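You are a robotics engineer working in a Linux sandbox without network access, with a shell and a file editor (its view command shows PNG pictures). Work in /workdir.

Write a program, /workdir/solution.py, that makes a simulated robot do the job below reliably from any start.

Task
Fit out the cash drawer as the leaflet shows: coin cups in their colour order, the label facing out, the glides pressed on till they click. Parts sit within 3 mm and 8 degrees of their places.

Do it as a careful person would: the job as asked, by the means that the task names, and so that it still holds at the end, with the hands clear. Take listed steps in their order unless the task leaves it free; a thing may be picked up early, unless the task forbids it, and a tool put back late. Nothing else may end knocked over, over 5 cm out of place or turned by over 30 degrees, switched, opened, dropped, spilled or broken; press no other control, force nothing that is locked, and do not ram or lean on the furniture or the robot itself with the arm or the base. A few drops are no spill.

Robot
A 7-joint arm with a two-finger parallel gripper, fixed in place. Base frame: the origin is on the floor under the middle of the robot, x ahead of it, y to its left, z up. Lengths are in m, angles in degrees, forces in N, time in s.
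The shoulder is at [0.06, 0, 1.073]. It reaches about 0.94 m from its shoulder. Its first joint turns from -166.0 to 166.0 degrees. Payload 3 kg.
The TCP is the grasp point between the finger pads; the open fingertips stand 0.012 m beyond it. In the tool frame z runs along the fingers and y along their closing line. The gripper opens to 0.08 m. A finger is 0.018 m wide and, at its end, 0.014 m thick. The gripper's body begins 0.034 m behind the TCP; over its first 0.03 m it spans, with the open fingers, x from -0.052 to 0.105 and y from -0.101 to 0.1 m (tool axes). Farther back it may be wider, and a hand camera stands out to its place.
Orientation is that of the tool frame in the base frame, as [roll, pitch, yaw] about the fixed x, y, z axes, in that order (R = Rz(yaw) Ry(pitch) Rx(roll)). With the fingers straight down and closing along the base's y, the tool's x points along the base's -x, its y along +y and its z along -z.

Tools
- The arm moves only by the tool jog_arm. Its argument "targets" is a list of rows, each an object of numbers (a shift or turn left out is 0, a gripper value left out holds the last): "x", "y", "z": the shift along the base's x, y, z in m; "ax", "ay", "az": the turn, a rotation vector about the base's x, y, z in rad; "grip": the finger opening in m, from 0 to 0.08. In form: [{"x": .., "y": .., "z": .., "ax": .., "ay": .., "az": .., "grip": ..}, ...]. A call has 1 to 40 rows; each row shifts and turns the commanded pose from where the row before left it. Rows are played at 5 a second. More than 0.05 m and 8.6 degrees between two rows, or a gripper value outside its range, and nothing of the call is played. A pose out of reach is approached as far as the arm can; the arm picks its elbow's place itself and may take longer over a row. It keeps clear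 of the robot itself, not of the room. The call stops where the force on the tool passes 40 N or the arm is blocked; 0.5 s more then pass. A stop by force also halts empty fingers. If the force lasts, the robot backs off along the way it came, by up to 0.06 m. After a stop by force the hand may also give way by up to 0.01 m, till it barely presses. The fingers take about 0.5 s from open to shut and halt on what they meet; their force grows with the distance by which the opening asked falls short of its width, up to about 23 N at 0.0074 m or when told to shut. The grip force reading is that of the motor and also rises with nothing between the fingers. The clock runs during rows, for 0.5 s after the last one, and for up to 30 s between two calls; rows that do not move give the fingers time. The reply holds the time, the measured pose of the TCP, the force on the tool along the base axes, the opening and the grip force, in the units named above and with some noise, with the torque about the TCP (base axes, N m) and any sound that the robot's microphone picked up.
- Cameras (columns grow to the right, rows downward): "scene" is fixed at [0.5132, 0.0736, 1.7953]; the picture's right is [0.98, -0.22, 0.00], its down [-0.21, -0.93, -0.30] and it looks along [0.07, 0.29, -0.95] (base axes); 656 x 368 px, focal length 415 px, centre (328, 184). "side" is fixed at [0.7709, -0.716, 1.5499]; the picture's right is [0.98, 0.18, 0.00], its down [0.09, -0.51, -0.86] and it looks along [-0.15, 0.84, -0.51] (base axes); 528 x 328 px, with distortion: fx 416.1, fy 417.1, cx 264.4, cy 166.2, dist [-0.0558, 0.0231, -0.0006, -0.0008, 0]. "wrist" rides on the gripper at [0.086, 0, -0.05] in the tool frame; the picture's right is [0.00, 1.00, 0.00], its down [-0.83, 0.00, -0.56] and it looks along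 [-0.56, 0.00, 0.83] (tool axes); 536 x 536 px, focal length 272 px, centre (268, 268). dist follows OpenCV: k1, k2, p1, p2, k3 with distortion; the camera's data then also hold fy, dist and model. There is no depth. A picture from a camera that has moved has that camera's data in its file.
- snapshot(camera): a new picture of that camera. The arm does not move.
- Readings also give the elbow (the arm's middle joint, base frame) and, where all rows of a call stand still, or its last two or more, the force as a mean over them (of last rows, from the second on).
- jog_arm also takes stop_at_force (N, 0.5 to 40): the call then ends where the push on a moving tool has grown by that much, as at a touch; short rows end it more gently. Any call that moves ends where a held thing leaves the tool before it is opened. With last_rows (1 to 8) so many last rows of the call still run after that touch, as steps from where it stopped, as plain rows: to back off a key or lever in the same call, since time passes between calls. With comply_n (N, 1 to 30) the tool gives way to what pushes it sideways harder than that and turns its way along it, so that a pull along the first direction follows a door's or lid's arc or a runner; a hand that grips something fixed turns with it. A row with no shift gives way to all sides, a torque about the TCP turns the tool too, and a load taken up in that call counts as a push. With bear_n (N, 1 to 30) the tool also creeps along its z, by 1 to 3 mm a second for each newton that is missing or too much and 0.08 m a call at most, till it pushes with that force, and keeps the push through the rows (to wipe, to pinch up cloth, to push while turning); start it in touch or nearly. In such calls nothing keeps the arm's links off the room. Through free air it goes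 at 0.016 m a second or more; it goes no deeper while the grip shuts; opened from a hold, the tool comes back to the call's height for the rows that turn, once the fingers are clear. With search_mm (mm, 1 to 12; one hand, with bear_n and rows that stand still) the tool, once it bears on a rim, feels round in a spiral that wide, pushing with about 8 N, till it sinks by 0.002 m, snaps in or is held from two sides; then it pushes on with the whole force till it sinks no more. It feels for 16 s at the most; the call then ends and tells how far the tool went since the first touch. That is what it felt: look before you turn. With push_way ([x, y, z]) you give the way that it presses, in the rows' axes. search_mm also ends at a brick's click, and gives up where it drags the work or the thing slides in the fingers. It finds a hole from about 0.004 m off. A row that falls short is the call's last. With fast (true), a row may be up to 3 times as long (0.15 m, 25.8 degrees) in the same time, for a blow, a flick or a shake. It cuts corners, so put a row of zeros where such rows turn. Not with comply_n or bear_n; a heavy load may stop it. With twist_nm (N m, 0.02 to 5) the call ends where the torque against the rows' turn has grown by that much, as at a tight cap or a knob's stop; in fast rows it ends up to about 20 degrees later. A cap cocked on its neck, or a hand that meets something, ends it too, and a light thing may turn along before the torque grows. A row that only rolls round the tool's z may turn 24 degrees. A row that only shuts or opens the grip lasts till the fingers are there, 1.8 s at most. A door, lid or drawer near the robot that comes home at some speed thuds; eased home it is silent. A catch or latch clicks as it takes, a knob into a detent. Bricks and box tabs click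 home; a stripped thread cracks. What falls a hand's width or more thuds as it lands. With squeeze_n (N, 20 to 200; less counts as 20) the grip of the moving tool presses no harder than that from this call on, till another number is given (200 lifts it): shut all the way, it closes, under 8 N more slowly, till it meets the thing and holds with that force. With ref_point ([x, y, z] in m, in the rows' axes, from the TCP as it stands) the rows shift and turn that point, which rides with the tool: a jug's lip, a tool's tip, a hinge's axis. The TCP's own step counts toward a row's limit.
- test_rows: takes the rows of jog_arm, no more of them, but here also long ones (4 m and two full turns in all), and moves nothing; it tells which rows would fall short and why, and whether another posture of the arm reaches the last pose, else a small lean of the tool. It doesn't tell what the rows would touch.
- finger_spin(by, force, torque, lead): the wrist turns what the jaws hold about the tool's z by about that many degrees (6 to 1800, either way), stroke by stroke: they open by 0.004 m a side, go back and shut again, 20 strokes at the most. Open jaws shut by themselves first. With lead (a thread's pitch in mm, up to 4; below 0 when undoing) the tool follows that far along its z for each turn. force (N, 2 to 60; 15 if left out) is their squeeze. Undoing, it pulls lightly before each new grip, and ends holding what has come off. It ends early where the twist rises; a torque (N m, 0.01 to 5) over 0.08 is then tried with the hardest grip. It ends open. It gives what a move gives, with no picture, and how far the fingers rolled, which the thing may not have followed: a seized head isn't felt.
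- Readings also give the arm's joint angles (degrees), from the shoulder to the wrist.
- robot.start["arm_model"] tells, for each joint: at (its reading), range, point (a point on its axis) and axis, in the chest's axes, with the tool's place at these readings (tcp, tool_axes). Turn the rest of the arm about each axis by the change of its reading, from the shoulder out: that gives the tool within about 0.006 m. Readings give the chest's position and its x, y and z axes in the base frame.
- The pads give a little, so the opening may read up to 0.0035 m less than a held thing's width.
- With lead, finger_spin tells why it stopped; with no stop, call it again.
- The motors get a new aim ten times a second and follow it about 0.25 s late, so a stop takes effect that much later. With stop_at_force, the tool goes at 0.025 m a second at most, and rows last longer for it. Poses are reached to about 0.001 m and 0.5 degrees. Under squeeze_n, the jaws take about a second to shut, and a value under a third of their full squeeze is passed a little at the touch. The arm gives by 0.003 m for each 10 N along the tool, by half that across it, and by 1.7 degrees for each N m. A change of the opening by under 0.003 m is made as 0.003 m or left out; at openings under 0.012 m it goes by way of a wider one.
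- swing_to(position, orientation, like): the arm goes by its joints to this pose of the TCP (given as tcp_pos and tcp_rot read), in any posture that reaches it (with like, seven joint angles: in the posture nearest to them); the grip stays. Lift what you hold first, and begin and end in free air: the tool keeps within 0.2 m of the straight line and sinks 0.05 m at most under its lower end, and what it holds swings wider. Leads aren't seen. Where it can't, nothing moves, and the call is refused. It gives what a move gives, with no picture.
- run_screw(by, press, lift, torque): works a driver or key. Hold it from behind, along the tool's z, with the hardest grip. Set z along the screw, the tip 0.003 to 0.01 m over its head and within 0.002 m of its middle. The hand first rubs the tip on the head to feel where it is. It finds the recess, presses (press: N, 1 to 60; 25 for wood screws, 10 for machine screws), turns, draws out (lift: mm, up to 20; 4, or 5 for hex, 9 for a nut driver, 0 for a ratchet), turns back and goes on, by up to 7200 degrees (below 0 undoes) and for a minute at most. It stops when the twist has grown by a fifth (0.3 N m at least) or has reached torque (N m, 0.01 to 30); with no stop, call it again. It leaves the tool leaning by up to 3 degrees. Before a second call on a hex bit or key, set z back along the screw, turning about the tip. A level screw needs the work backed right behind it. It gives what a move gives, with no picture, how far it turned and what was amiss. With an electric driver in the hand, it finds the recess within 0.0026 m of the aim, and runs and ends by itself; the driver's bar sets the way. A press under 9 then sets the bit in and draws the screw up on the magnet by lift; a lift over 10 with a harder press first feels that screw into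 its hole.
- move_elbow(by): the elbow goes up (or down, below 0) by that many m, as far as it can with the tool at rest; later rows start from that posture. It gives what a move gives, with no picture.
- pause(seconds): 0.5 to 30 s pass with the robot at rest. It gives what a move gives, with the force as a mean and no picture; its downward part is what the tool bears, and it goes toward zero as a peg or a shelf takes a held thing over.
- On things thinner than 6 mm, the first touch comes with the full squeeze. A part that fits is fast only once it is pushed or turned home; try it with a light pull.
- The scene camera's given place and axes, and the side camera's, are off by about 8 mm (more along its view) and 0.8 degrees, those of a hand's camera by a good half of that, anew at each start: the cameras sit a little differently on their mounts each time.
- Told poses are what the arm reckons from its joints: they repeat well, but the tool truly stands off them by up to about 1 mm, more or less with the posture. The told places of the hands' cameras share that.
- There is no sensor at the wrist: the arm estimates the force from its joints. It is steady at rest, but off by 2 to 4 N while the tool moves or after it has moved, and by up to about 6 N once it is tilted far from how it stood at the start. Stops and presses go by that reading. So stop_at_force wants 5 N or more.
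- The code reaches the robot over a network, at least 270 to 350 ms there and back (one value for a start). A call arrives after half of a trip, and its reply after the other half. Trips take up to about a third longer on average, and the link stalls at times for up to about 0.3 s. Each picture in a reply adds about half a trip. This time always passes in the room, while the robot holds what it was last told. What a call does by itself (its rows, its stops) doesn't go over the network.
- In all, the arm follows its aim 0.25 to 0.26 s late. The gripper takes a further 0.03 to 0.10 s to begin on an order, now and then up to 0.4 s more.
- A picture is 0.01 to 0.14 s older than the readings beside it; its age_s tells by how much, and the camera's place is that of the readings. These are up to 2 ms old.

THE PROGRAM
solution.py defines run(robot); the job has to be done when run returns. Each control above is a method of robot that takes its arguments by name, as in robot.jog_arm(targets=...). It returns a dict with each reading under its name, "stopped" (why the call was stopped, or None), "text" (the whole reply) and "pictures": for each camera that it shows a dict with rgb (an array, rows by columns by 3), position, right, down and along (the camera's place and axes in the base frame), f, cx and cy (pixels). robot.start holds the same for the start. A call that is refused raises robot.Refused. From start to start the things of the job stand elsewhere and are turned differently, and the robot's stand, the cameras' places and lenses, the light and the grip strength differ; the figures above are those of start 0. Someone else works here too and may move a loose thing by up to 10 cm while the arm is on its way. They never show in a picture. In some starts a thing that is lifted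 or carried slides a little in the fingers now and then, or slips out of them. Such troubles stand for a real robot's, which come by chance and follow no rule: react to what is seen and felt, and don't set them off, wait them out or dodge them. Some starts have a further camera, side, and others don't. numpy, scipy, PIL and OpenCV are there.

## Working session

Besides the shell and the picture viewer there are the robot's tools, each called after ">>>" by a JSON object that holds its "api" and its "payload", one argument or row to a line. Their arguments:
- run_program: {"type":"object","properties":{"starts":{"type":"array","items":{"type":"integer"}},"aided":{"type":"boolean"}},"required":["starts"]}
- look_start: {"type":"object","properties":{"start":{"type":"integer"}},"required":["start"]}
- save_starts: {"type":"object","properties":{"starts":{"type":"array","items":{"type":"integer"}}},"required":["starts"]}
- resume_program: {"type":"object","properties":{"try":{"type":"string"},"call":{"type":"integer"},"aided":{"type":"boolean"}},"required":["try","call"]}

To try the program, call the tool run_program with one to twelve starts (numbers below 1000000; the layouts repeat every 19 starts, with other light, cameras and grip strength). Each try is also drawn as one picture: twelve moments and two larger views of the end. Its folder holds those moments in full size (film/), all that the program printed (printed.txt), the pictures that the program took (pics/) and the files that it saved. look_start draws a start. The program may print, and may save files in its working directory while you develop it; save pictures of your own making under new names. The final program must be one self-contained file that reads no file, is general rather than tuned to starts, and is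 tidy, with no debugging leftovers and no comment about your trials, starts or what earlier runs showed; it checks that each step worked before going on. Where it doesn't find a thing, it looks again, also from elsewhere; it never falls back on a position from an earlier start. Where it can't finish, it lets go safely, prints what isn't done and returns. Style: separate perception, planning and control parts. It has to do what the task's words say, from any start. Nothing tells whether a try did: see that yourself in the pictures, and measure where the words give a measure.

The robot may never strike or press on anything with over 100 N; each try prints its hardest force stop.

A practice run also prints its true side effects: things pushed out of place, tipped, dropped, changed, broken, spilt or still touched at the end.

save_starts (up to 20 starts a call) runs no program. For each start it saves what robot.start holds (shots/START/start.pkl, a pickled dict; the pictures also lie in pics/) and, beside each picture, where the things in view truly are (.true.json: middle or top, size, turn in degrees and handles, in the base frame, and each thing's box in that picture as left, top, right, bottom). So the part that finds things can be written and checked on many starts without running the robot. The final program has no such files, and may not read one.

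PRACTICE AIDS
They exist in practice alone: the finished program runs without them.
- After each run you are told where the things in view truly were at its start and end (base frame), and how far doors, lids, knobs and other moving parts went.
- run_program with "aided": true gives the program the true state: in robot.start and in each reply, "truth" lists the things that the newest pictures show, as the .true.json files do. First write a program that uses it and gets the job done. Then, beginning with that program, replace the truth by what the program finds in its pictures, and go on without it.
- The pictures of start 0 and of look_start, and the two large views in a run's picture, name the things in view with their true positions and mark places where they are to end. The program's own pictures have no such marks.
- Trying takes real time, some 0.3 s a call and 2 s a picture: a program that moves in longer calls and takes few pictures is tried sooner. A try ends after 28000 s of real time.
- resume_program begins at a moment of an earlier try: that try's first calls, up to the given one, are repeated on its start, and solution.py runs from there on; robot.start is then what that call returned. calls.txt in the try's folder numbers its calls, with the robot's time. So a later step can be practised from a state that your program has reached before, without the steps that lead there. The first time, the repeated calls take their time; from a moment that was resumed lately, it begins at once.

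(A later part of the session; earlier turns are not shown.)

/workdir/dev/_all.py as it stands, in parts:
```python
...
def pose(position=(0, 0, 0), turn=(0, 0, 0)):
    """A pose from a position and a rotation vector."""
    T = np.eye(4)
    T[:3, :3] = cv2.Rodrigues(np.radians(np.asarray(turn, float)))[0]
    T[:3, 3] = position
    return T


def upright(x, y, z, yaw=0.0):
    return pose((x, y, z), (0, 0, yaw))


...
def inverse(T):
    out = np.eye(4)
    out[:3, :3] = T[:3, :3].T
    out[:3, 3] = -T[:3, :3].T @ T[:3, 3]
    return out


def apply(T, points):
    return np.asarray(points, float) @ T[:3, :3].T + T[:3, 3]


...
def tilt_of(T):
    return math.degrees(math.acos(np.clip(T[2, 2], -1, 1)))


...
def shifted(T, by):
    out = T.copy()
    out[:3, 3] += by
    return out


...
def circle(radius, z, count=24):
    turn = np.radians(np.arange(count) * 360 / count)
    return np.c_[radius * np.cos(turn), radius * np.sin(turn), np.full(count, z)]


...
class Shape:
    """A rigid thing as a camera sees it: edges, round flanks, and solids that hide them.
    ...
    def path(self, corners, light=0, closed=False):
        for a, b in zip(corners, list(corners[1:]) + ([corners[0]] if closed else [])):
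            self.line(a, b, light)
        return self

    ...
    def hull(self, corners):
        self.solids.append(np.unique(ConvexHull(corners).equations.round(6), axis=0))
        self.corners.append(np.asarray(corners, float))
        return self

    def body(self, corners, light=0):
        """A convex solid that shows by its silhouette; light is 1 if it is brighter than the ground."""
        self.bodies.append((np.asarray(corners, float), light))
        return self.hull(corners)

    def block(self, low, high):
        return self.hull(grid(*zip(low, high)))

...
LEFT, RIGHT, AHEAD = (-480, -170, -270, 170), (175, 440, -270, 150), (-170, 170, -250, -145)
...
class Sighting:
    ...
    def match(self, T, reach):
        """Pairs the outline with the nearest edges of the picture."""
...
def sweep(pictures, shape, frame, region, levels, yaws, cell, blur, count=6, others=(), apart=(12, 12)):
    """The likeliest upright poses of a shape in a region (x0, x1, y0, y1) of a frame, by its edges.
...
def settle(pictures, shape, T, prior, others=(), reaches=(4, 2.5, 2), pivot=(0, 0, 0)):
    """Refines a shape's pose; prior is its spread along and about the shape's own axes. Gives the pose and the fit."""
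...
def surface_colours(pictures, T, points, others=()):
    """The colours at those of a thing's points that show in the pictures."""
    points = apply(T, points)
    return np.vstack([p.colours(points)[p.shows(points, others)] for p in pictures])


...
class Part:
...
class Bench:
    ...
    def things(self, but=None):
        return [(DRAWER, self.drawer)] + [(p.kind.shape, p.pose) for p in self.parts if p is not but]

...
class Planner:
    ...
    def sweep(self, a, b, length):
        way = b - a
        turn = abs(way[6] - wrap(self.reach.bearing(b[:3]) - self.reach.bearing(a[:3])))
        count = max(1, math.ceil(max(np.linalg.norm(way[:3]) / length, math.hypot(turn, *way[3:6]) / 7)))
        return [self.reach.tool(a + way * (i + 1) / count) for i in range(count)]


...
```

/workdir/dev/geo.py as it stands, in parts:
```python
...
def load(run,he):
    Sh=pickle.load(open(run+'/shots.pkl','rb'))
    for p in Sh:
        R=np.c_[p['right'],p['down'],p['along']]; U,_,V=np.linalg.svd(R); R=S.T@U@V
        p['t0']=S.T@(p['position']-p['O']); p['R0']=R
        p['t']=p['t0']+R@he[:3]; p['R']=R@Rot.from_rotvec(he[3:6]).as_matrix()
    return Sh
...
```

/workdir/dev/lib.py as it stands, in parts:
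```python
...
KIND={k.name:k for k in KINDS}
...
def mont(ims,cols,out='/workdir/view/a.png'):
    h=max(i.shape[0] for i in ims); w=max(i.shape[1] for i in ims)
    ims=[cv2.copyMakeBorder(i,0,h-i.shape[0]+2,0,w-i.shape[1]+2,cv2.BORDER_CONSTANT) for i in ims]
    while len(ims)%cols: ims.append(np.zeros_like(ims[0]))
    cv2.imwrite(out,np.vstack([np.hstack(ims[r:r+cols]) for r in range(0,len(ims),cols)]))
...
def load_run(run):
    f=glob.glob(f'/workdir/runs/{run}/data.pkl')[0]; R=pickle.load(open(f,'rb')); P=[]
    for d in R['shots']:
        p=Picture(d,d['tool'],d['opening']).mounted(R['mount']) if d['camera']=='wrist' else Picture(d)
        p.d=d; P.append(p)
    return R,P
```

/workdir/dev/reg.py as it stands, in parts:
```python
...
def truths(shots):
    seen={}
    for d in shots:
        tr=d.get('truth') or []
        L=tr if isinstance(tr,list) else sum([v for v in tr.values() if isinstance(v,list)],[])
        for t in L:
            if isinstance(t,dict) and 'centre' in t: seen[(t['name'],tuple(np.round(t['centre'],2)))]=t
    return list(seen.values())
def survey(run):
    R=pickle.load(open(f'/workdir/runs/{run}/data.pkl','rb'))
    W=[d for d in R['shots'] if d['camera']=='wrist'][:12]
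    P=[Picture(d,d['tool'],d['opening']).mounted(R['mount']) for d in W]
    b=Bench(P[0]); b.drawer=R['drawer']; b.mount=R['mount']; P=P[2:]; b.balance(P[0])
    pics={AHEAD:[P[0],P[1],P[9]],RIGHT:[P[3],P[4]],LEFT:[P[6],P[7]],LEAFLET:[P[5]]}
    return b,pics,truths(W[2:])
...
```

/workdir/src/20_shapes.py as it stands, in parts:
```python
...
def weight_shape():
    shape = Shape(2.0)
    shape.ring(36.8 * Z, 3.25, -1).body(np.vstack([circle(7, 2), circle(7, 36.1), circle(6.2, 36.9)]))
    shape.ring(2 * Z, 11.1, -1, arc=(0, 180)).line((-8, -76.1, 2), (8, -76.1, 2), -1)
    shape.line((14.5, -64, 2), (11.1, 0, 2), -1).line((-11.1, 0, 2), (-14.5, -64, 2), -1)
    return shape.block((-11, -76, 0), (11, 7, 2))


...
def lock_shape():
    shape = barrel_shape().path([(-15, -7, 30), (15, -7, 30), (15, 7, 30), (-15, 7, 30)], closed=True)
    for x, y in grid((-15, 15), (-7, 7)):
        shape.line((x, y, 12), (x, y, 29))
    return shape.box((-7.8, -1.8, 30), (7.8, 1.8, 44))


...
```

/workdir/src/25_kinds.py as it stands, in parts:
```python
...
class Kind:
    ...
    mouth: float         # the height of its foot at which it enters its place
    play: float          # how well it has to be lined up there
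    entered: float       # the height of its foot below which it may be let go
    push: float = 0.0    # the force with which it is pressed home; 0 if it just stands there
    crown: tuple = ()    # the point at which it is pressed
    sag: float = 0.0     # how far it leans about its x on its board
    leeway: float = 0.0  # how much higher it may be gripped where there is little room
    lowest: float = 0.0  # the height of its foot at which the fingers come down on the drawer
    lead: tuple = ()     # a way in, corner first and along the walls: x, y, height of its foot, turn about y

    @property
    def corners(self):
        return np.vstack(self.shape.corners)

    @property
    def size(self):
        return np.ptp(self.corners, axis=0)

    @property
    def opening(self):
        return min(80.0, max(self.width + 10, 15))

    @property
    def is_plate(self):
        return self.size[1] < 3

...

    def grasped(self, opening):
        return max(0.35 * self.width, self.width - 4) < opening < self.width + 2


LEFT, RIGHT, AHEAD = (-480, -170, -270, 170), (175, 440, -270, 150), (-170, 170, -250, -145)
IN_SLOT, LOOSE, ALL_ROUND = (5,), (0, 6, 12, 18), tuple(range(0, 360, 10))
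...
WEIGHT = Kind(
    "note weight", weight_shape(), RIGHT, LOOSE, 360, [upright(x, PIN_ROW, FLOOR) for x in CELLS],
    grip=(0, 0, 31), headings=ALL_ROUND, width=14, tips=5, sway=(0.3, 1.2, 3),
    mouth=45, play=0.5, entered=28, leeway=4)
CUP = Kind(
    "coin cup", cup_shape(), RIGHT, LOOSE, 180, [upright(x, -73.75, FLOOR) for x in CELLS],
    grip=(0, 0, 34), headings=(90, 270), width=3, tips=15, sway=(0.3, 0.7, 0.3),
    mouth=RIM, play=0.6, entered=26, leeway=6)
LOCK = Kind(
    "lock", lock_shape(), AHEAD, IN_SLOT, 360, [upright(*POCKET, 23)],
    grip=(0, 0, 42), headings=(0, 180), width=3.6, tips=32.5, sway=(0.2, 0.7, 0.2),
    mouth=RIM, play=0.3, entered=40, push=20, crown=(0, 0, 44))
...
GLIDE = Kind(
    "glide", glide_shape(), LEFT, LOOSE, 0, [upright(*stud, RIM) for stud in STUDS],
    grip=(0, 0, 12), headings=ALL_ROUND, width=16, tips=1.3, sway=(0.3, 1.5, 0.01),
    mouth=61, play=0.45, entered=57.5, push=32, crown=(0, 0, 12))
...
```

>>> {"api": "run_program", "payload": {
  "starts": [1,2,3],
  "aided": true
}}

```text
start 1: the program ran to its end; ended at 445 s after 204 calls; force stops 0; side effects: cd glide1 on the floor; picture: runs/020_start1/film.png
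truly, at the start (base frame, m): long divider middle [0.271, 0.655, 0.767], turned 45.0 degrees; cross divider middle [0.354, 0.569, 0.767], turned 45.0 degrees; cross divider middle [0.326, 0.598, 0.767], turned 45.0 degrees; cross divider middle [0.298, 0.626, 0.767], turned 45.0 degrees; yellow coin cup middle [0.697, 0.275, 0.775], turned -45.0 degrees; note weight middle [0.653, 0.12, 0.77], turned 50.0 degrees; red coin cup middle [0.576, 0.175, 0.775], turned -39.0 degrees; note weight middle [0.714, 0.15, 0.77], turned 38.0 degrees; green coin cup middle [0.752, 0.336, 0.775], turned -53.0 degrees; note weight middle [0.755, 0.195, 0.77], turned 48.0 degrees; blue coin cup middle [0.641, 0.212, 0.775], turned -46.0 degrees; note weight middle [0.819, 0.256, 0.77], turned 45.0 degrees; drawer lock middle [0.481, 0.241, 0.767], turned -45.0 degrees; drawer pull middle [0.401, 0.316, 0.759], turned -45.0 degrees; cash label middle [0.327, 0.398, 0.764], turned -45.0 degrees; drawer glide middle [0.202, 0.632, 0.764], turned -173.0 degrees
truly, at the end (base frame, m): long divider middle [0.271, 0.655, 0.767], turned 45.0 degrees; cross divider middle [0.354, 0.569, 0.767], turned 45.0 degrees; cross divider middle [0.326, 0.598, 0.767], turned 45.0 degrees; cross divider middle [0.298, 0.626, 0.767], turned 45.0 degrees; yellow coin cup middle [0.681, 0.255, 0.775], turned -60.0 degrees; note weight middle [0.545, 0.498, 0.757], turned -159.0 degrees; red coin cup middle [0.643, 0.42, 0.769], turned -143.0 degrees; note weight middle [0.736, 0.224, 0.764], turned -64.0 degrees; green coin cup middle [0.931, 0.412, 0.763], turned -159.0 degrees; note weight middle [0.756, 0.195, 0.77], turned 46.0 degrees; blue coin cup middle [0.566, 0.236, 0.771], turned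 -12.0 degrees; note weight middle [0.819, 0.256, 0.77], turned 45.0 degrees; drawer lock middle [0.148, 0.671, 0.755], turned -109.0 degrees; drawer pull middle [0.401, 0.316, 0.759], turned -45.0 degrees; cash label middle [0.327, 0.398, 0.764], turned -45.0 degrees; drawer glide middle [0.124, 0.555, 0.748], turned -110.0 degrees

start 2: the program ran to its end; ended at 447 s after 214 calls; force stops 0; side effects: none; picture: runs/020_start2/film.png
truly, at the start (base frame, m): long divider middle [0.342, 0.585, 0.767], turned 45.0 degrees; cross divider middle [0.425, 0.499, 0.767], turned 45.0 degrees; cross divider middle [0.397, 0.527, 0.767], turned 45.0 degrees; cross divider middle [0.368, 0.555, 0.767], turned 45.0 degrees; yellow coin cup middle [0.766, 0.207, 0.775], turned -45.0 degrees; note weight middle [0.707, 0.015, 0.77], turned 67.0 degrees; red coin cup middle [0.664, 0.106, 0.775], turned -39.0 degrees; note weight middle [0.78, 0.085, 0.77], turned -147.0 degrees; green coin cup middle [0.82, 0.268, 0.775], turned 147.0 degrees; note weight middle [0.818, 0.126, 0.77], turned 43.0 degrees; blue coin cup middle [0.716, 0.153, 0.775], turned -45.0 degrees; note weight middle [0.89, 0.191, 0.77], turned -83.0 degrees; drawer lock middle [0.552, 0.17, 0.767], turned -45.0 degrees; drawer pull middle [0.472, 0.245, 0.759], turned -45.0 degrees; cash label middle [0.398, 0.327, 0.764], turned -45.0 degrees; drawer glide middle [0.285, 0.588, 0.764], turned -155.0 degrees
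truly, at the end (base frame, m): long divider middle [0.342, 0.585, 0.767], turned 45.0 degrees; cross divider middle [0.425, 0.499, 0.767], turned 45.0 degrees; cross divider middle [0.397, 0.527, 0.767], turned 45.0 degrees; cross divider middle [0.368, 0.555, 0.767], turned 45.0 degrees; yellow coin cup middle [0.803, 0.186, 0.775], turned -16.0 degrees; note weight middle [0.589, 0.488, 0.785], turned 158.0 degrees; red coin cup middle [0.715, 0.354, 0.769], turned -134.0 degrees; note weight middle [0.782, 0.08, 0.77], turned -175.0 degrees; green coin cup middle [0.826, 0.275, 0.775], turned 147.0 degrees; note weight middle [0.796, 0.077, 0.764], turned 50.0 degrees; blue coin cup middle [0.741, 0.145, 0.777], turned -76.0 degrees; note weight middle [0.89, 0.191, 0.77], turned -83.0 degrees; drawer lock middle [0.269, 0.621, 0.752], turned 33.0 degrees; drawer pull middle [0.472, 0.245, 0.759], turned -45.0 degrees; cash label middle [0.398, 0.327, 0.764], turned -45.0 degrees; drawer glide middle [0.634, 0.751, 0.749], turned -13.0 degrees

start 3: the program ran to its end; ended at 421 s after 207 calls; force stops 0; side effects: none; picture: runs/020_start3/film.png
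truly, at the start (base frame, m): long divider middle [0.271, 0.585, 0.767], turned 45.0 degrees; cross divider middle [0.354, 0.499, 0.767], turned 45.0 degrees; cross divider middle [0.326, 0.527, 0.767], turned 45.0 degrees; cross divider middle [0.298, 0.555, 0.767], turned 45.0 degrees; yellow coin cup middle [0.697, 0.204, 0.775], turned -45.0 degrees; note weight middle [0.657, 0.055, 0.77], turned 42.0 degrees; red coin cup middle [0.58, 0.119, 0.775], turned 54.0 degrees; note weight middle [0.705, 0.083, 0.77], turned 49.0 degrees; green coin cup middle [0.748, 0.252, 0.775], turned -46.0 degrees; note weight middle [0.772, 0.139, 0.77], turned 41.0 degrees; blue coin cup middle [0.645, 0.162, 0.775], turned -54.0 degrees; note weight middle [0.802, 0.177, 0.77], turned 42.0 degrees; drawer lock middle [0.481, 0.17, 0.767], turned -45.0 degrees; drawer pull middle [0.401, 0.245, 0.759], turned -45.0 degrees; cash label middle [0.327, 0.327, 0.764], turned -45.0 degrees; drawer glide middle [0.172, 0.541, 0.764], turned -29.0 degrees
truly, at the end (base frame, m): long divider middle [0.271, 0.585, 0.767], turned 45.0 degrees; cross divider middle [0.354, 0.499, 0.767], turned 45.0 degrees; cross divider middle [0.326, 0.527, 0.767], turned 45.0 degrees; cross divider middle [0.298, 0.555, 0.767], turned 45.0 degrees; yellow coin cup middle [0.723, 0.25, 0.774], turned -43.0 degrees; note weight middle [0.542, 0.42, 0.764], turned 15.0 degrees; red coin cup middle [0.645, 0.341, 0.769], turned 32.0 degrees; note weight middle [0.756, 0.008, 0.763], turned -163.0 degrees; green coin cup middle [0.776, 0.276, 0.775], turned -38.0 degrees; note weight middle [0.838, 0.168, 0.765], turned -86.0 degrees; blue coin cup middle [0.623, 0.179, 0.775], turned -116.0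 degrees; note weight middle [0.802, 0.177, 0.77], turned 42.0 degrees; drawer lock middle [0.173, 0.641, 0.75], turned 36.0 degrees; drawer pull middle [0.401, 0.245, 0.759], turned -45.0 degrees; cash label middle [0.327, 0.327, 0.764], turned -45.0 degrees; drawer glide middle [0.594, 0.793, 0.748], turned -75.0 degrees
```

```bash
cd /workdir/dev && cat > q4.py <<'E'
from lib import *
ims=[]
for run in sys.argv[1:]:
    R,P=load_run(run)
    print(run,len(P),[d['call'] for d in R['shots'][-6:]])
    for p in P[-6::2]: ims.append(np.ascontiguousarray(p.rgb[::-1,::-1,::-1])[:400])
mont(ims,3)
E
python q4.py 020_start1 020_start2 020_start3; grep -h "ERR\|DROPPED" ../runs/020_start1/log.txt | head -20
```

```text
020_start1 32 [189, 192, 195, 198, 201, 204]
020_start2 32 [199, 202, 205, 208, 211, 214]
020_start3 32 [192, 195, 198, 201, 204, 207]
DROPPED note weight (-70, 30)
DROPPED note weight [306.43 -92.19]
ERR the fingers met something over the note weight
DROPPED coin cup (80, 20)
ERR the coin cup is not where it was
DROPPED coin cup [223.04   1.47]
DROPPED coin cup (290, 150)
DROPPED glide (-300, 170)
DROPPED glide [-364.34 -118.3 ]
DROPPED glide (0, -60)
DROPPED glide [-255.7    81.12]
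DROPPED lock (-430, -120)
```

View /workdir/view/a.png

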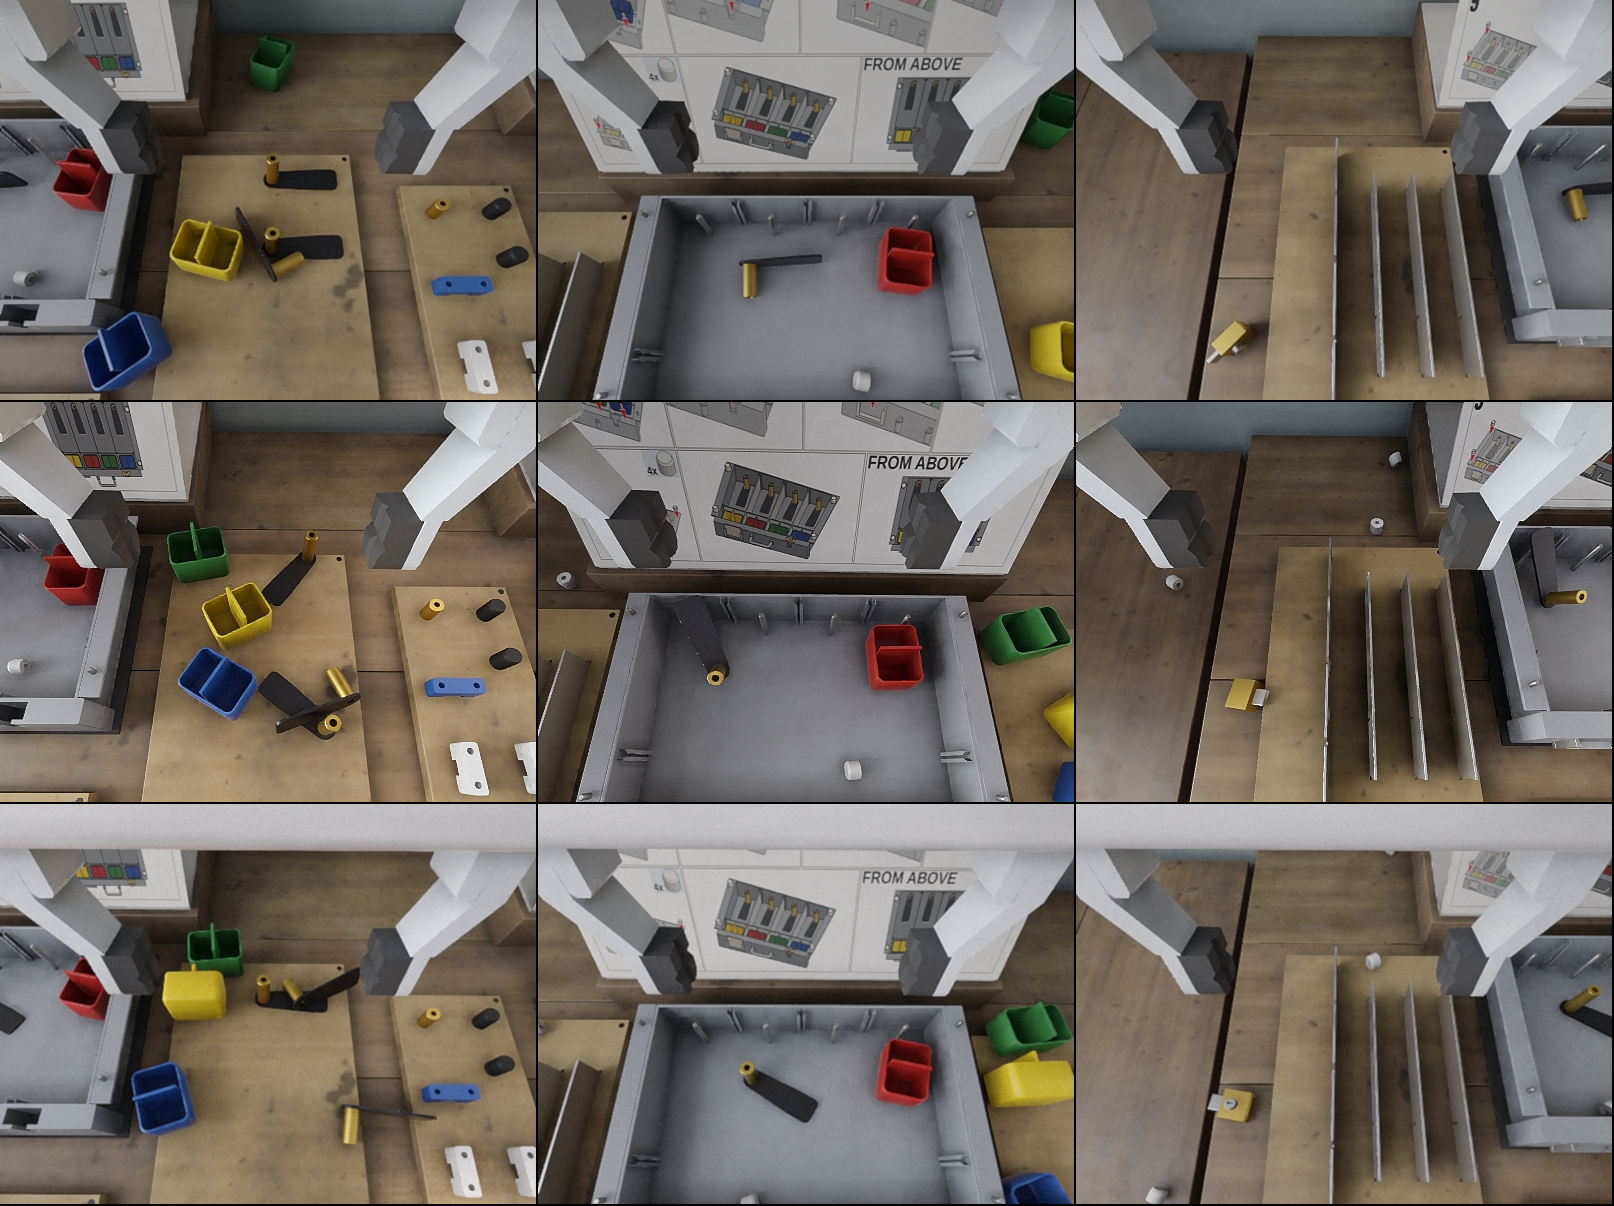

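```bash
cd /workdir && cp -r src dev/src_019b && cat > dev/ed.py <<'E'
def sub(f,a,b):
    f='/workdir/src/'+f; s=open(f).read(); assert s.count(a)==1,(f,a,s.count(a)); open(f,'w').write(s.replace(a,b))
def add(f,t):
    f='/workdir/src/'+f; open(f,'a').write(t)
E
cd dev && python - <<'E'
from ed import *
sub('20_shapes.py','''    return shape.block((-11, -76, 0), (11, 7, 2))
''','''    tongue = np.vstack([circle(11.1, 0), [(-14.5, -68, 0), (-9, -76.1, 0), (9, -76.1, 0), (14.5, -68, 0)]])
    return shape.hull(np.vstack([tongue, tongue + 2 * Z]))
''')
sub('25_kinds.py','''turn about y

    @property
    def corners''','''turn about y
    stands: "Kind" = None      # for a part that has fallen over: its kind when it stands,
    fall: np.ndarray = None    # and the pose of that kind's frame in this one's

    @property
    def sort(self):
        return self.stands or self

    @property
    def corners''')
sub('25_kinds.py','''    def grasped(self''','''    @property
    def is_loose(self):
        return len(self.levels) > 1

    def grasped(self''')
sub('25_kinds.py','"lock", lock_shape(), AHEAD, IN_SLOT,','"lock", lock_shape(), AHEAD, (0, *IN_SLOT, 12, 18),')
add('25_kinds.py','''

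def fallen(kind, spin, tip, waist, width):
    """A kind as it lies after a fall: spun about its z, then tipped about y, along which it is gripped at its waist."""
    fall = pose(turn=(0, tip, 0)) @ upright(0, 0, 0, spin) @ pose(-np.array(waist))
    fall = shifted(fall, -apply(fall, kind.corners)[:, 2].min() * Z)
    shape, is_round = Shape(1.5), tip == 180 and not kind.period
    for corners in kind.shape.corners:
        shape.body(apply(fall, corners))
    return dataclasses.replace(kind, shape=shape, levels=LOOSE, period=0 if is_round else 360, grip=apply(fall, waist),
                               headings=ALL_ROUND if is_round else (0, 180), width=width, tips=1.5, stands=kind, fall=fall)


FALLEN = [*(fallen(GLIDE, 0, tip, (0, 0, 6), 16) for tip in (90, 180)),
          *(fallen(WEIGHT, 0, tip, (0, 0, 25), 14) for tip in (96, -96)),
          *(fallen(CUP, spin, tip, (0, 0, 20), width) for spin, tip, width in ((90, 90, 60), (0, 90, 44), (0, 158, 44))),
          *(fallen(LOCK, 90, tip, (0, 0, 18), 30) for tip in (90, -90)),
          *(fallen(LOCK, 0, tip, (0, -2.75, 18), 19.5) for tip in (90, -90))]
''')
E
cat > q5.py <<'E'
from reg import *
import time
run=sys.argv[1]; b,pics,L=survey(run); R,P=load_run(run); P=P[-6:]
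d=[d for d in R['shots'] if d.get('parts')][0]
b.parts=[Part(KIND[n],T) for n,T,f in d['parts'] if 'div' in n or n in('pull','label')]
L=truths(R['shots'][-6:]); D=inverse(b.drawer)
for t in L:
    if t['name'].split()[-1] in('cup','weight','lock','glide'): print('TRUE',t['name'],apply(D,1000*np.array(t['centre'])).round(),t['tilt'])
out=[]
for (x,y),pp,kinds in zip(((300,-60),(0,40),(-325,-50)),(P[:2],P[2:4],P[4:]),((WEIGHT,CUP),(WEIGHT,GLIDE),(LOCK,GLIDE))):
    for sort in kinds:
        res=[]; t0=time.time()
        for kind in [sort]+[k for k in FALLEN if k.stands is sort]:
            yaws=np.arange(0,kind.period or 1,4. if kind is sort else 6.)
            for ev,T in sweep(pp,kind.shape,b.drawer,(max(x-220,-520),min(x+220,450),y-220,y+220),kind.levels,yaws,2.0,1.3,5,b.things(),(14,14)):
                T1,fit=settle(pp,kind.shape,T,(3,3,3,0,0,4*bool(kind.period)),b.things(),pivot=kind.grip)
                T2,f2=settle(pp,kind.shape,T,(4,4,5,10,10,6*bool(kind.period)),b.things(),(6,4,4,2.5,2,2),pivot=kind.grip)
                c=kind.corners; res.append((ev,fit.support,fit.count,f2.support,tilt_of(T2),0 if kind is sort else FALLEN.index(kind)+1,*apply(D@T2,(c.min(0)+c.max(0))/2)))
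                out.append((x,res[-1],T1,T2,sort.name))
        print((x,y),sort.name,round(time.time()-t0))
        for r in sorted(res,reverse=True)[:9]: print('   ev %.2f s %.2f n %d | s %.2f tilt %d k%d at %d %d %d'%r)
pickle.dump(out,open(f'/tmp/q5_{run}.pkl','wb'))
E
python q5.py 020_start1 > /tmp/a1 & python q5.py 020_start3 > /tmp/a3; wait; paste /tmp/a1 /tmp/a3 | column -t -s$'\t'
```

```text
bash: column: command not found
```

```bash
paste /tmp/a1 /tmp/a3 | expand -t 66
```

```text
TRUE yellow coin cup [242. -46.  36.] 0                           TRUE yellow coin cup [224.  31.  34.] 90
TRUE note weight [-26.  30.  18.] 97                              TRUE note weight [-24.  23.  24.] 0
TRUE red coin cup [98. 44. 30.] 0                                 TRUE red coin cup [105.  40.  29.] 0
TRUE note weight [302. -29.  25.] 93                              TRUE note weight [ 419. -117.   23.] 97
TRUE green coin cup [307. 242.  24.] 0                            TRUE green coin cup [243.  87.  35.] 0
TRUE note weight [337. -35.  31.] 0                               TRUE note weight [363.  54.  25.] 99
TRUE blue coin cup [ 174. -140.   32.] 13                         TRUE blue coin cup [204. -90.  35.] 0
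TRUE note weight [338.  52.  31.] 0                               TRUE note weight [332.  35.  30.] 0
TRUE drawer lock [-430. -128.   16.] 90                           TRUE drawer lock [-441.  -82.   10.] 90
TRUE drawer glide [-365. -227.    9.] 86                          TRUE drawer glide [-251.  324.    8.] 86
(300, -60) note weight 36                                         (300, -60) note weight 36
   ev 0.89 s 0.89 n 270 | s 0.85 tilt 3 k0 at 337 51 29              ev 0.67 s 0.86 n 261 | s 0.88 tilt 0 k0 at 331 34 31
   ev 0.70 s 0.82 n 254 | s 0.82 tilt 0 k0 at 336 -34 30             ev 0.54 s 0.59 n 227 | s 0.77 tilt 5 k3 at 363 54 26
   ev 0.58 s 0.93 n 366 | s 0.93 tilt 3 k4 at 301 -29 25             ev 0.50 s 0.73 n 294 | s 0.75 tilt 6 k4 at 421 -116 22
   ev 0.44 s 0.52 n 183 | s 0.60 tilt 17 k3 at 124 -193 4            ev 0.42 s 0.69 n 90 | s 0.78 tilt 12 k3 at 115 -108 28
   ev 0.42 s 0.54 n 221 | s 0.55 tilt 5 k3 at 355 52 22              ev 0.42 s 0.71 n 69 | s 0.84 tilt 10 k4 at 110 -108 29
   ev 0.42 s 0.55 n 210 | s 0.54 tilt 1 k4 at 352 59 23              ev 0.41 s 0.54 n 188 | s 0.74 tilt 7 k4 at 368 56 25
   ev 0.41 s 0.56 n 215 | s 0.67 tilt 8 k3 at 338 61 20              ev 0.41 s 0.42 n 103 | s 0.61 tilt 10 k3 at 127 -108 24
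   ev 0.40 s 0.43 n 160 | s 0.57 tilt 9 k3 at 177 -68 26             ev 0.40 s 0.64 n 109 | s 0.65 tilt 10 k4 at 126 -108 32
   ev 0.39 s 0.43 n 131 | s 0.44 tilt 2 k0 at 349 -34 29             ev 0.39 s 0.42 n 131 | s 0.58 tilt 9 k3 at 116 -193 31
(300, -60) coin cup 30                                            (300, -60) coin cup 30
   ev 0.94 s 0.99 n 420 | s 0.99 tilt 0 k0 at 240 -45 34             ev 0.85 s 0.97 n 376 | s 0.97 tilt 0 k5 at 224 30 34
   ev 0.68 s 0.76 n 268 | s 0.88 tilt 6 k7 at 172 -140 22            ev 0.75 s 0.98 n 393 | s 0.97 tilt 0 k0 at 203 -89 35
   ev 0.61 s 0.65 n 266 | s 0.80 tilt 10 k5 at 241 -41 29            ev 0.71 s 0.87 n 371 | s 0.89 tilt 0 k0 at 242 86 35
   ev 0.58 s 0.56 n 220 | s 0.66 tilt 3 k6 at 234 -40 28             ev 0.64 s 0.67 n 228 | s 0.94 tilt 18 k7 at 202 -88 24
   ev 0.58 s 0.91 n 306 | s 0.92 tilt 0 k0 at 96 44 27               ev 0.64 s 0.81 n 258 | s 0.85 tilt 0 k0 at 105 40 28
   ev 0.56 s 0.59 n 204 | s 0.99 tilt 21 k7 at 240 -45 30            ev 0.51 s 0.63 n 236 | s 0.76 tilt 2 k5 at 242 89 31
   ev 0.48 s 0.47 n 199 | s 0.60 tilt 8 k0 at 171 -141 29            ev 0.48 s 0.44 n 159 | s 0.92 tilt 27 k7 at 225 24 35
   ev 0.40 s 0.47 n 180 | s 0.62 tilt 5 k6 at 168 -144 37            ev 0.46 s 0.54 n 200 | s 0.53 tilt 3 k7 at 242 87 26
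   ev 0.38 s 0.58 n 143 | s 0.76 tilt 8 k5 at 108 36 25              ev 0.45 s 0.61 n 215 | s 0.58 tilt 3 k6 at 216 31 27
(0, 40) note weight 40                                            (0, 40) note weight 40
   ev 0.64 s 0.78 n 315 | s 0.89 tilt 7 k4 at -27 28 20              ev 0.80 s 0.95 n 291 | s 0.95 tilt 0 k0 at -24 22 25
   ev 0.45 s 0.61 n 54 | s 0.61 tilt 1 k4 at 128 65 11               ev 0.47 s 0.44 n 134 | s 0.53 tilt 5 k0 at -18 20 24
   ev 0.43 s 0.70 n 282 | s 0.67 tilt 4 k4 at -12 29 23              ev 0.42 s 0.64 n 170 | s 0.76 tilt 11 k3 at -97 154 38
   ev 0.43 s 0.52 n 159 | s 0.63 tilt 19 k3 at -100 -149 17          ev 0.41 s 0.49 n 159 | s 0.72 tilt 10 k3 at -76 154 38
   ev 0.41 s 0.44 n 157 | s 0.60 tilt 8 k3 at 126 57 13              ev 0.39 s 0.49 n 122 | s 0.61 tilt 16 k4 at 239 42 24
   ev 0.40 s 0.50 n 171 | s 0.65 tilt 6 k3 at -89 -146 20            ev 0.39 s 0.60 n 223 | s 0.68 tilt 6 k4 at -32 115 29
   ev 0.39 s 0.47 n 190 | s 0.61 tilt 8 k4 at 126 51 13              ev 0.39 s 0.51 n 196 | s 0.65 tilt 10 k4 at -42 154 39
   ev 0.38 s 0.49 n 172 | s 0.68 tilt 5 k4 at -53 120 34             ev 0.38 s 0.55 n 213 | s 0.64 tilt 13 k4 at 123 58 33
   ev 0.38 s 0.44 n 154 | s 0.58 tilt 5 k3 at -65 120 34             ev 0.38 s 0.53 n 184 | s 0.57 tilt 4 k3 at -97 -159 4
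(0, 40) glide 9                                                   (0, 40) glide 9
   ev 0.60 s 0.88 n 83 | s 0.96 tilt 4 k1 at 50 -68 13               ev 0.61 s 0.73 n 109 | s 0.81 tilt 10 k0 at -46 -84 15
   ev 0.45 s 0.77 n 116 | s 0.79 tilt 1 k0 at 50 -68 13              ev 0.58 s 0.82 n 78 | s 0.89 tilt 3 k1 at -46 -84 15
   ev 0.39 s 0.48 n 46 | s 0.65 tilt 8 k1 at -59 37 13               ev 0.50 s 0.68 n 64 | s 0.90 tilt 16 k2 at -46 -84 14
   ev 0.39 s 0.70 n 66 | s 0.71 tilt 1 k1 at 119 231 4               ev 0.46 s 0.71 n 67 | s 0.66 tilt 1 k1 at -56 40 7
   ev 0.36 s 0.53 n 27 | s 0.50 tilt 4 k1 at 201 -152 26             ev 0.44 s 0.68 n 54 | s 0.78 tilt 2 k1 at 129 237 -2
   ev 0.36 s 0.63 n 42 | s 0.62 tilt 2 k1 at -110 95 22              ev 0.40 s 0.52 n 49 | s 0.60 tilt 10 k1 at 122 257 29
   ev 0.31 s 0.79 n 74 | s 0.67 tilt 5 k2 at 50 -68 10               ev 0.39 s 0.66 n 62 | s 0.70 tilt 5 k2 at -52 41 8
   ev 0.30 s 0.54 n 47 | s 0.57 tilt 8 k2 at -114 238 1              ev 0.38 s 0.66 n 40 | s 0.61 tilt 3 k1 at 149 259 27
   ev 0.27 s 0.52 n 70 | s 0.63 tilt 7 k0 at -112 234 8              ev 0.36 s 0.65 n 61 | s 0.64 tilt 1 k2 at -106 88 28
(-325, -50) lock 30                                               (-325, -50) lock 30
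   ev 0.34 s 0.37 n 96 | s 0.51 tilt 10 k10 at -126 -169 25          ev 0.67 s 0.80 n 199 | s 0.81 tilt 0 k8 at -439 -82 6
   ev 0.31 s 0.40 n 91 | s 0.44 tilt 6 k11 at -126 -166 33           ev 0.57 s 0.82 n 252 | s 0.81 tilt 0 k9 at -439 -82 11
   ev 0.31 s 0.72 n 191 | s 0.79 tilt 7 k10 at -435 -125 12          ev 0.35 s 0.49 n 130 | s 0.67 tilt 16 k11 at -438 -77 3
   ev 0.30 s 0.48 n 144 | s 0.54 tilt 2 k0 at -217 159 29            ev 0.33 s 0.47 n 145 | s 0.55 tilt 7 k10 at -425 -76 28
   ev 0.29 s 0.38 n 113 | s 0.49 tilt 10 k10 at -141 -166 34         ev 0.33 s 0.54 n 141 | s 0.64 tilt 9 k0 at -213 174 37
   ev 0.29 s 0.55 n 136 | s 0.53 tilt 3 k0 at -134 -185 40           ev 0.31 s 0.52 n 138 | s 0.64 tilt 17 k8 at -414 -81 25
   ev 0.27 s 0.55 n 144 | s 0.56 tilt 8 k10 at -423 -121 29          ev 0.31 s 0.54 n 168 | s 0.52 tilt 2 k0 at -215 152 39
   ev 0.27 s 0.57 n 204 | s 0.56 tilt 3 k0 at -425 -123 22           ev 0.29 s 0.34 n 95 | s 0.47 tilt 8 k10 at -125 -172 15
   ev 0.26 s 0.51 n 108 | s 0.50 tilt 15 k8 at -266 20 21            ev 0.28 s 0.45 n 129 | s 0.56 tilt 3 k0 at -134 -184 41
(-325, -50) glide 9                                               (-325, -50) glide 9
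   ev 0.51 s 0.64 n 96 | s 0.73 tilt 13 k0 at -364 -227 8            ev 0.79 s 0.73 n 70 | s 0.83 tilt 10 k1 at -287 91 22
   ev 0.46 s 0.78 n 74 | s 0.84 tilt 3 k1 at -365 -227 8             ev 0.63 s 0.70 n 107 | s 0.70 tilt 21 k0 at -287 89 26
   ev 0.44 s 0.49 n 68 | s 0.55 tilt 13 k0 at -353 -220 9            ev 0.58 s 0.70 n 66 | s 0.74 tilt 29 k2 at -288 88 27
   ev 0.42 s 0.55 n 52 | s 0.56 tilt 3 k1 at -413 -113 4             ev 0.47 s 0.72 n 69 | s 0.69 tilt 7 k1 at -453 -80 7
   ev 0.42 s 0.62 n 59 | s 0.66 tilt 10 k1 at -445 -126 2            ev 0.43 s 0.48 n 45 | s 0.58 tilt 8 k2 at -282 115 -3
   ev 0.40 s 0.53 n 50 | s 0.80 tilt 13 k1 at -422 -118 32           ev 0.37 s 0.71 n 106 | s 0.73 tilt 15 k0 at -454 -79 6
   ev 0.36 s 0.64 n 56 | s 0.60 tilt 7 k2 at -353 -220 8             ev 0.37 s 0.41 n 24 | s 0.51 tilt 8 k1 at -248 15 23
   ev 0.35 s 0.64 n 60 | s 0.82 tilt 13 k2 at -364 -227 6            ev 0.34 s 0.66 n 63 | s 0.60 tilt 2 k1 at -283 115 -2
   ev 0.33 s 0.31 n 18 | s 0.10 tilt 3 k1 at -248 13 26              ev 0.33 s 0.54 n 51 | s 0.65 tilt 6 k1 at -451 -62 -2
```

```bash
cd /workdir/dev && cat > q6.py <<'E'
from reg import *
runs=[r for r in sorted(os.listdir('/workdir/runs')) if r>='015' and os.path.exists(f'/workdir/runs/{r}/data.pkl') and r[:3] not in('018','020')]
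out=collections.defaultdict(list)
def hsv(c,b): return cv2.cvtColor((c/(255*b.white)).astype(np.float32).reshape(-1,1,3),cv2.COLOR_RGB2HSV)[:,0]
for run in runs:
    b,pics,L=survey(run)
    R=pickle.load(open(f'/workdir/runs/{run}/data.pkl','rb')); d=[d for d in R['shots'] if d.get('parts')][0]
    for n,T,f in d['parts']:
        k=KIND[n]
        if k in(WEIGHT,LOCK,GLIDE):
            c=k.shape.corners[1 if k is LOCK else 0]; c=c.mean(0)+0.6*(c-c.mean(0))+(6*Z if k is LOCK else 0)
            out[n].append(np.median(hsv(surface_colours(pics[k.store],T,c),b),0))
    for n,at,pp in(('board',(395,-100,12),RIGHT),('board',(-272,-100,18),LEFT),('table',(420,-100,0),RIGHT),('drawer',(0,0,6),AHEAD),('rim',(0,-111,53),AHEAD)):
        out[n].append(np.median(hsv(surface_colours(pics[pp],b.drawer,at+circle(4,0)),b),0))
for n,v in out.items(): print(n,np.nanpercentile(v,(0,10,50,90,100),axis=0).T.round(2).tolist())
E
python q6.py 2>/dev/null | sed 's/\(\.[0-9][0-9]\)[0-9]*/\1/g'; cat ../runs/01[5679]*/log.txt | grep "refit" | python -c "
import sys,re,collections,numpy as np
o=collections.defaultdict(list)
for l in sys.stdin:
    m=re.match(r'\s*refit (.*) (True|False) ',l); s=[float(x) for x in re.findall(r'\((?:np.float64\()?([0-9.]+)\)?, \d+\)',l)]
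    if m and s: o[m.group(1),m.group(2)].append(max(s))
for k,v in o.items(): print(k,len(v),np.percentile(v,(0,3,10,50,100)).round(2))
"
```

```text
note weight [[35.93, 37.74, 40.52, 42.63, 44.01], [0.51, 0.56, 0.67, 0.78, 0.82], [0.33, 0.37, 0.45, 0.59, 0.86]]
lock [[39.1, 39.66, 40.33, 41.27, 41.82], [0.63, 0.64, 0.66, 0.68, 0.7], [0.43, 0.46, 0.5, 0.56, 0.64]]
glide [[18.19, 29.82, 37.01, 40.04, 42.25], [0.02, 0.04, 0.05, 0.07, 0.07], [0.47, 0.69, 0.77, 0.86, 1.0]]
board [[31.71, 32.32, 34.58, 35.61, 36.99], [0.36, 0.37, 0.39, 0.49, 0.5], [0.15, 0.2, 0.41, 0.58, 0.65]]
table [[28.55, 28.82, 29.95, 31.11, 31.13], [0.37, 0.38, 0.39, 0.42, 0.42], [0.32, 0.35, 0.37, 0.45, 0.51]]
drawer [[126.11, 163.01, 200.36, 232.21, 266.42], [0.0, 0.01, 0.01, 0.02, 0.02], [0.41, 0.51, 0.56, 0.61, 0.78]]
rim [[55.82, 113.72, 193.36, 242.27, 304.64], [0.01, 0.01, 0.01, 0.01, 0.01], [0.52, 0.55, 0.59, 0.64, 0.82]]
('long divider', 'True') 18 [0.88 0.89 0.9  0.98 1.  ]
('cross divider', 'True') 51 [0.71 0.74 0.78 0.9  1.  ]
('note weight', 'True') 157 [0.59 0.74 0.81 0.88 0.96]
('coin cup', 'True') 142 [0.75 0.82 0.87 0.94 1.  ]
('lock', 'True') 18 [0.86 0.87 0.88 0.91 0.98]
('label', 'True') 16 [0.84 0.84 0.86 0.94 0.98]
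('pull', 'True') 13 [0.66 0.69 0.75 0.84 0.95]
('glide', 'True') 55 [0.56 0.57 0.87 0.92 0.97]
('glide', 'False') 4 [0.01 0.02 0.03 0.29 0.55]
('label', 'False') 3 [0.37 0.38 0.4  0.5  0.84]
('coin cup', 'False') 2 [0.17 0.19 0.25 0.57 0.98]
('note weight', 'False') 2 [0.08 0.09 0.12 0.3  0.51]
('lock', 'False') 1 [0.32 0.32 0.32 0.32 0.32]
```

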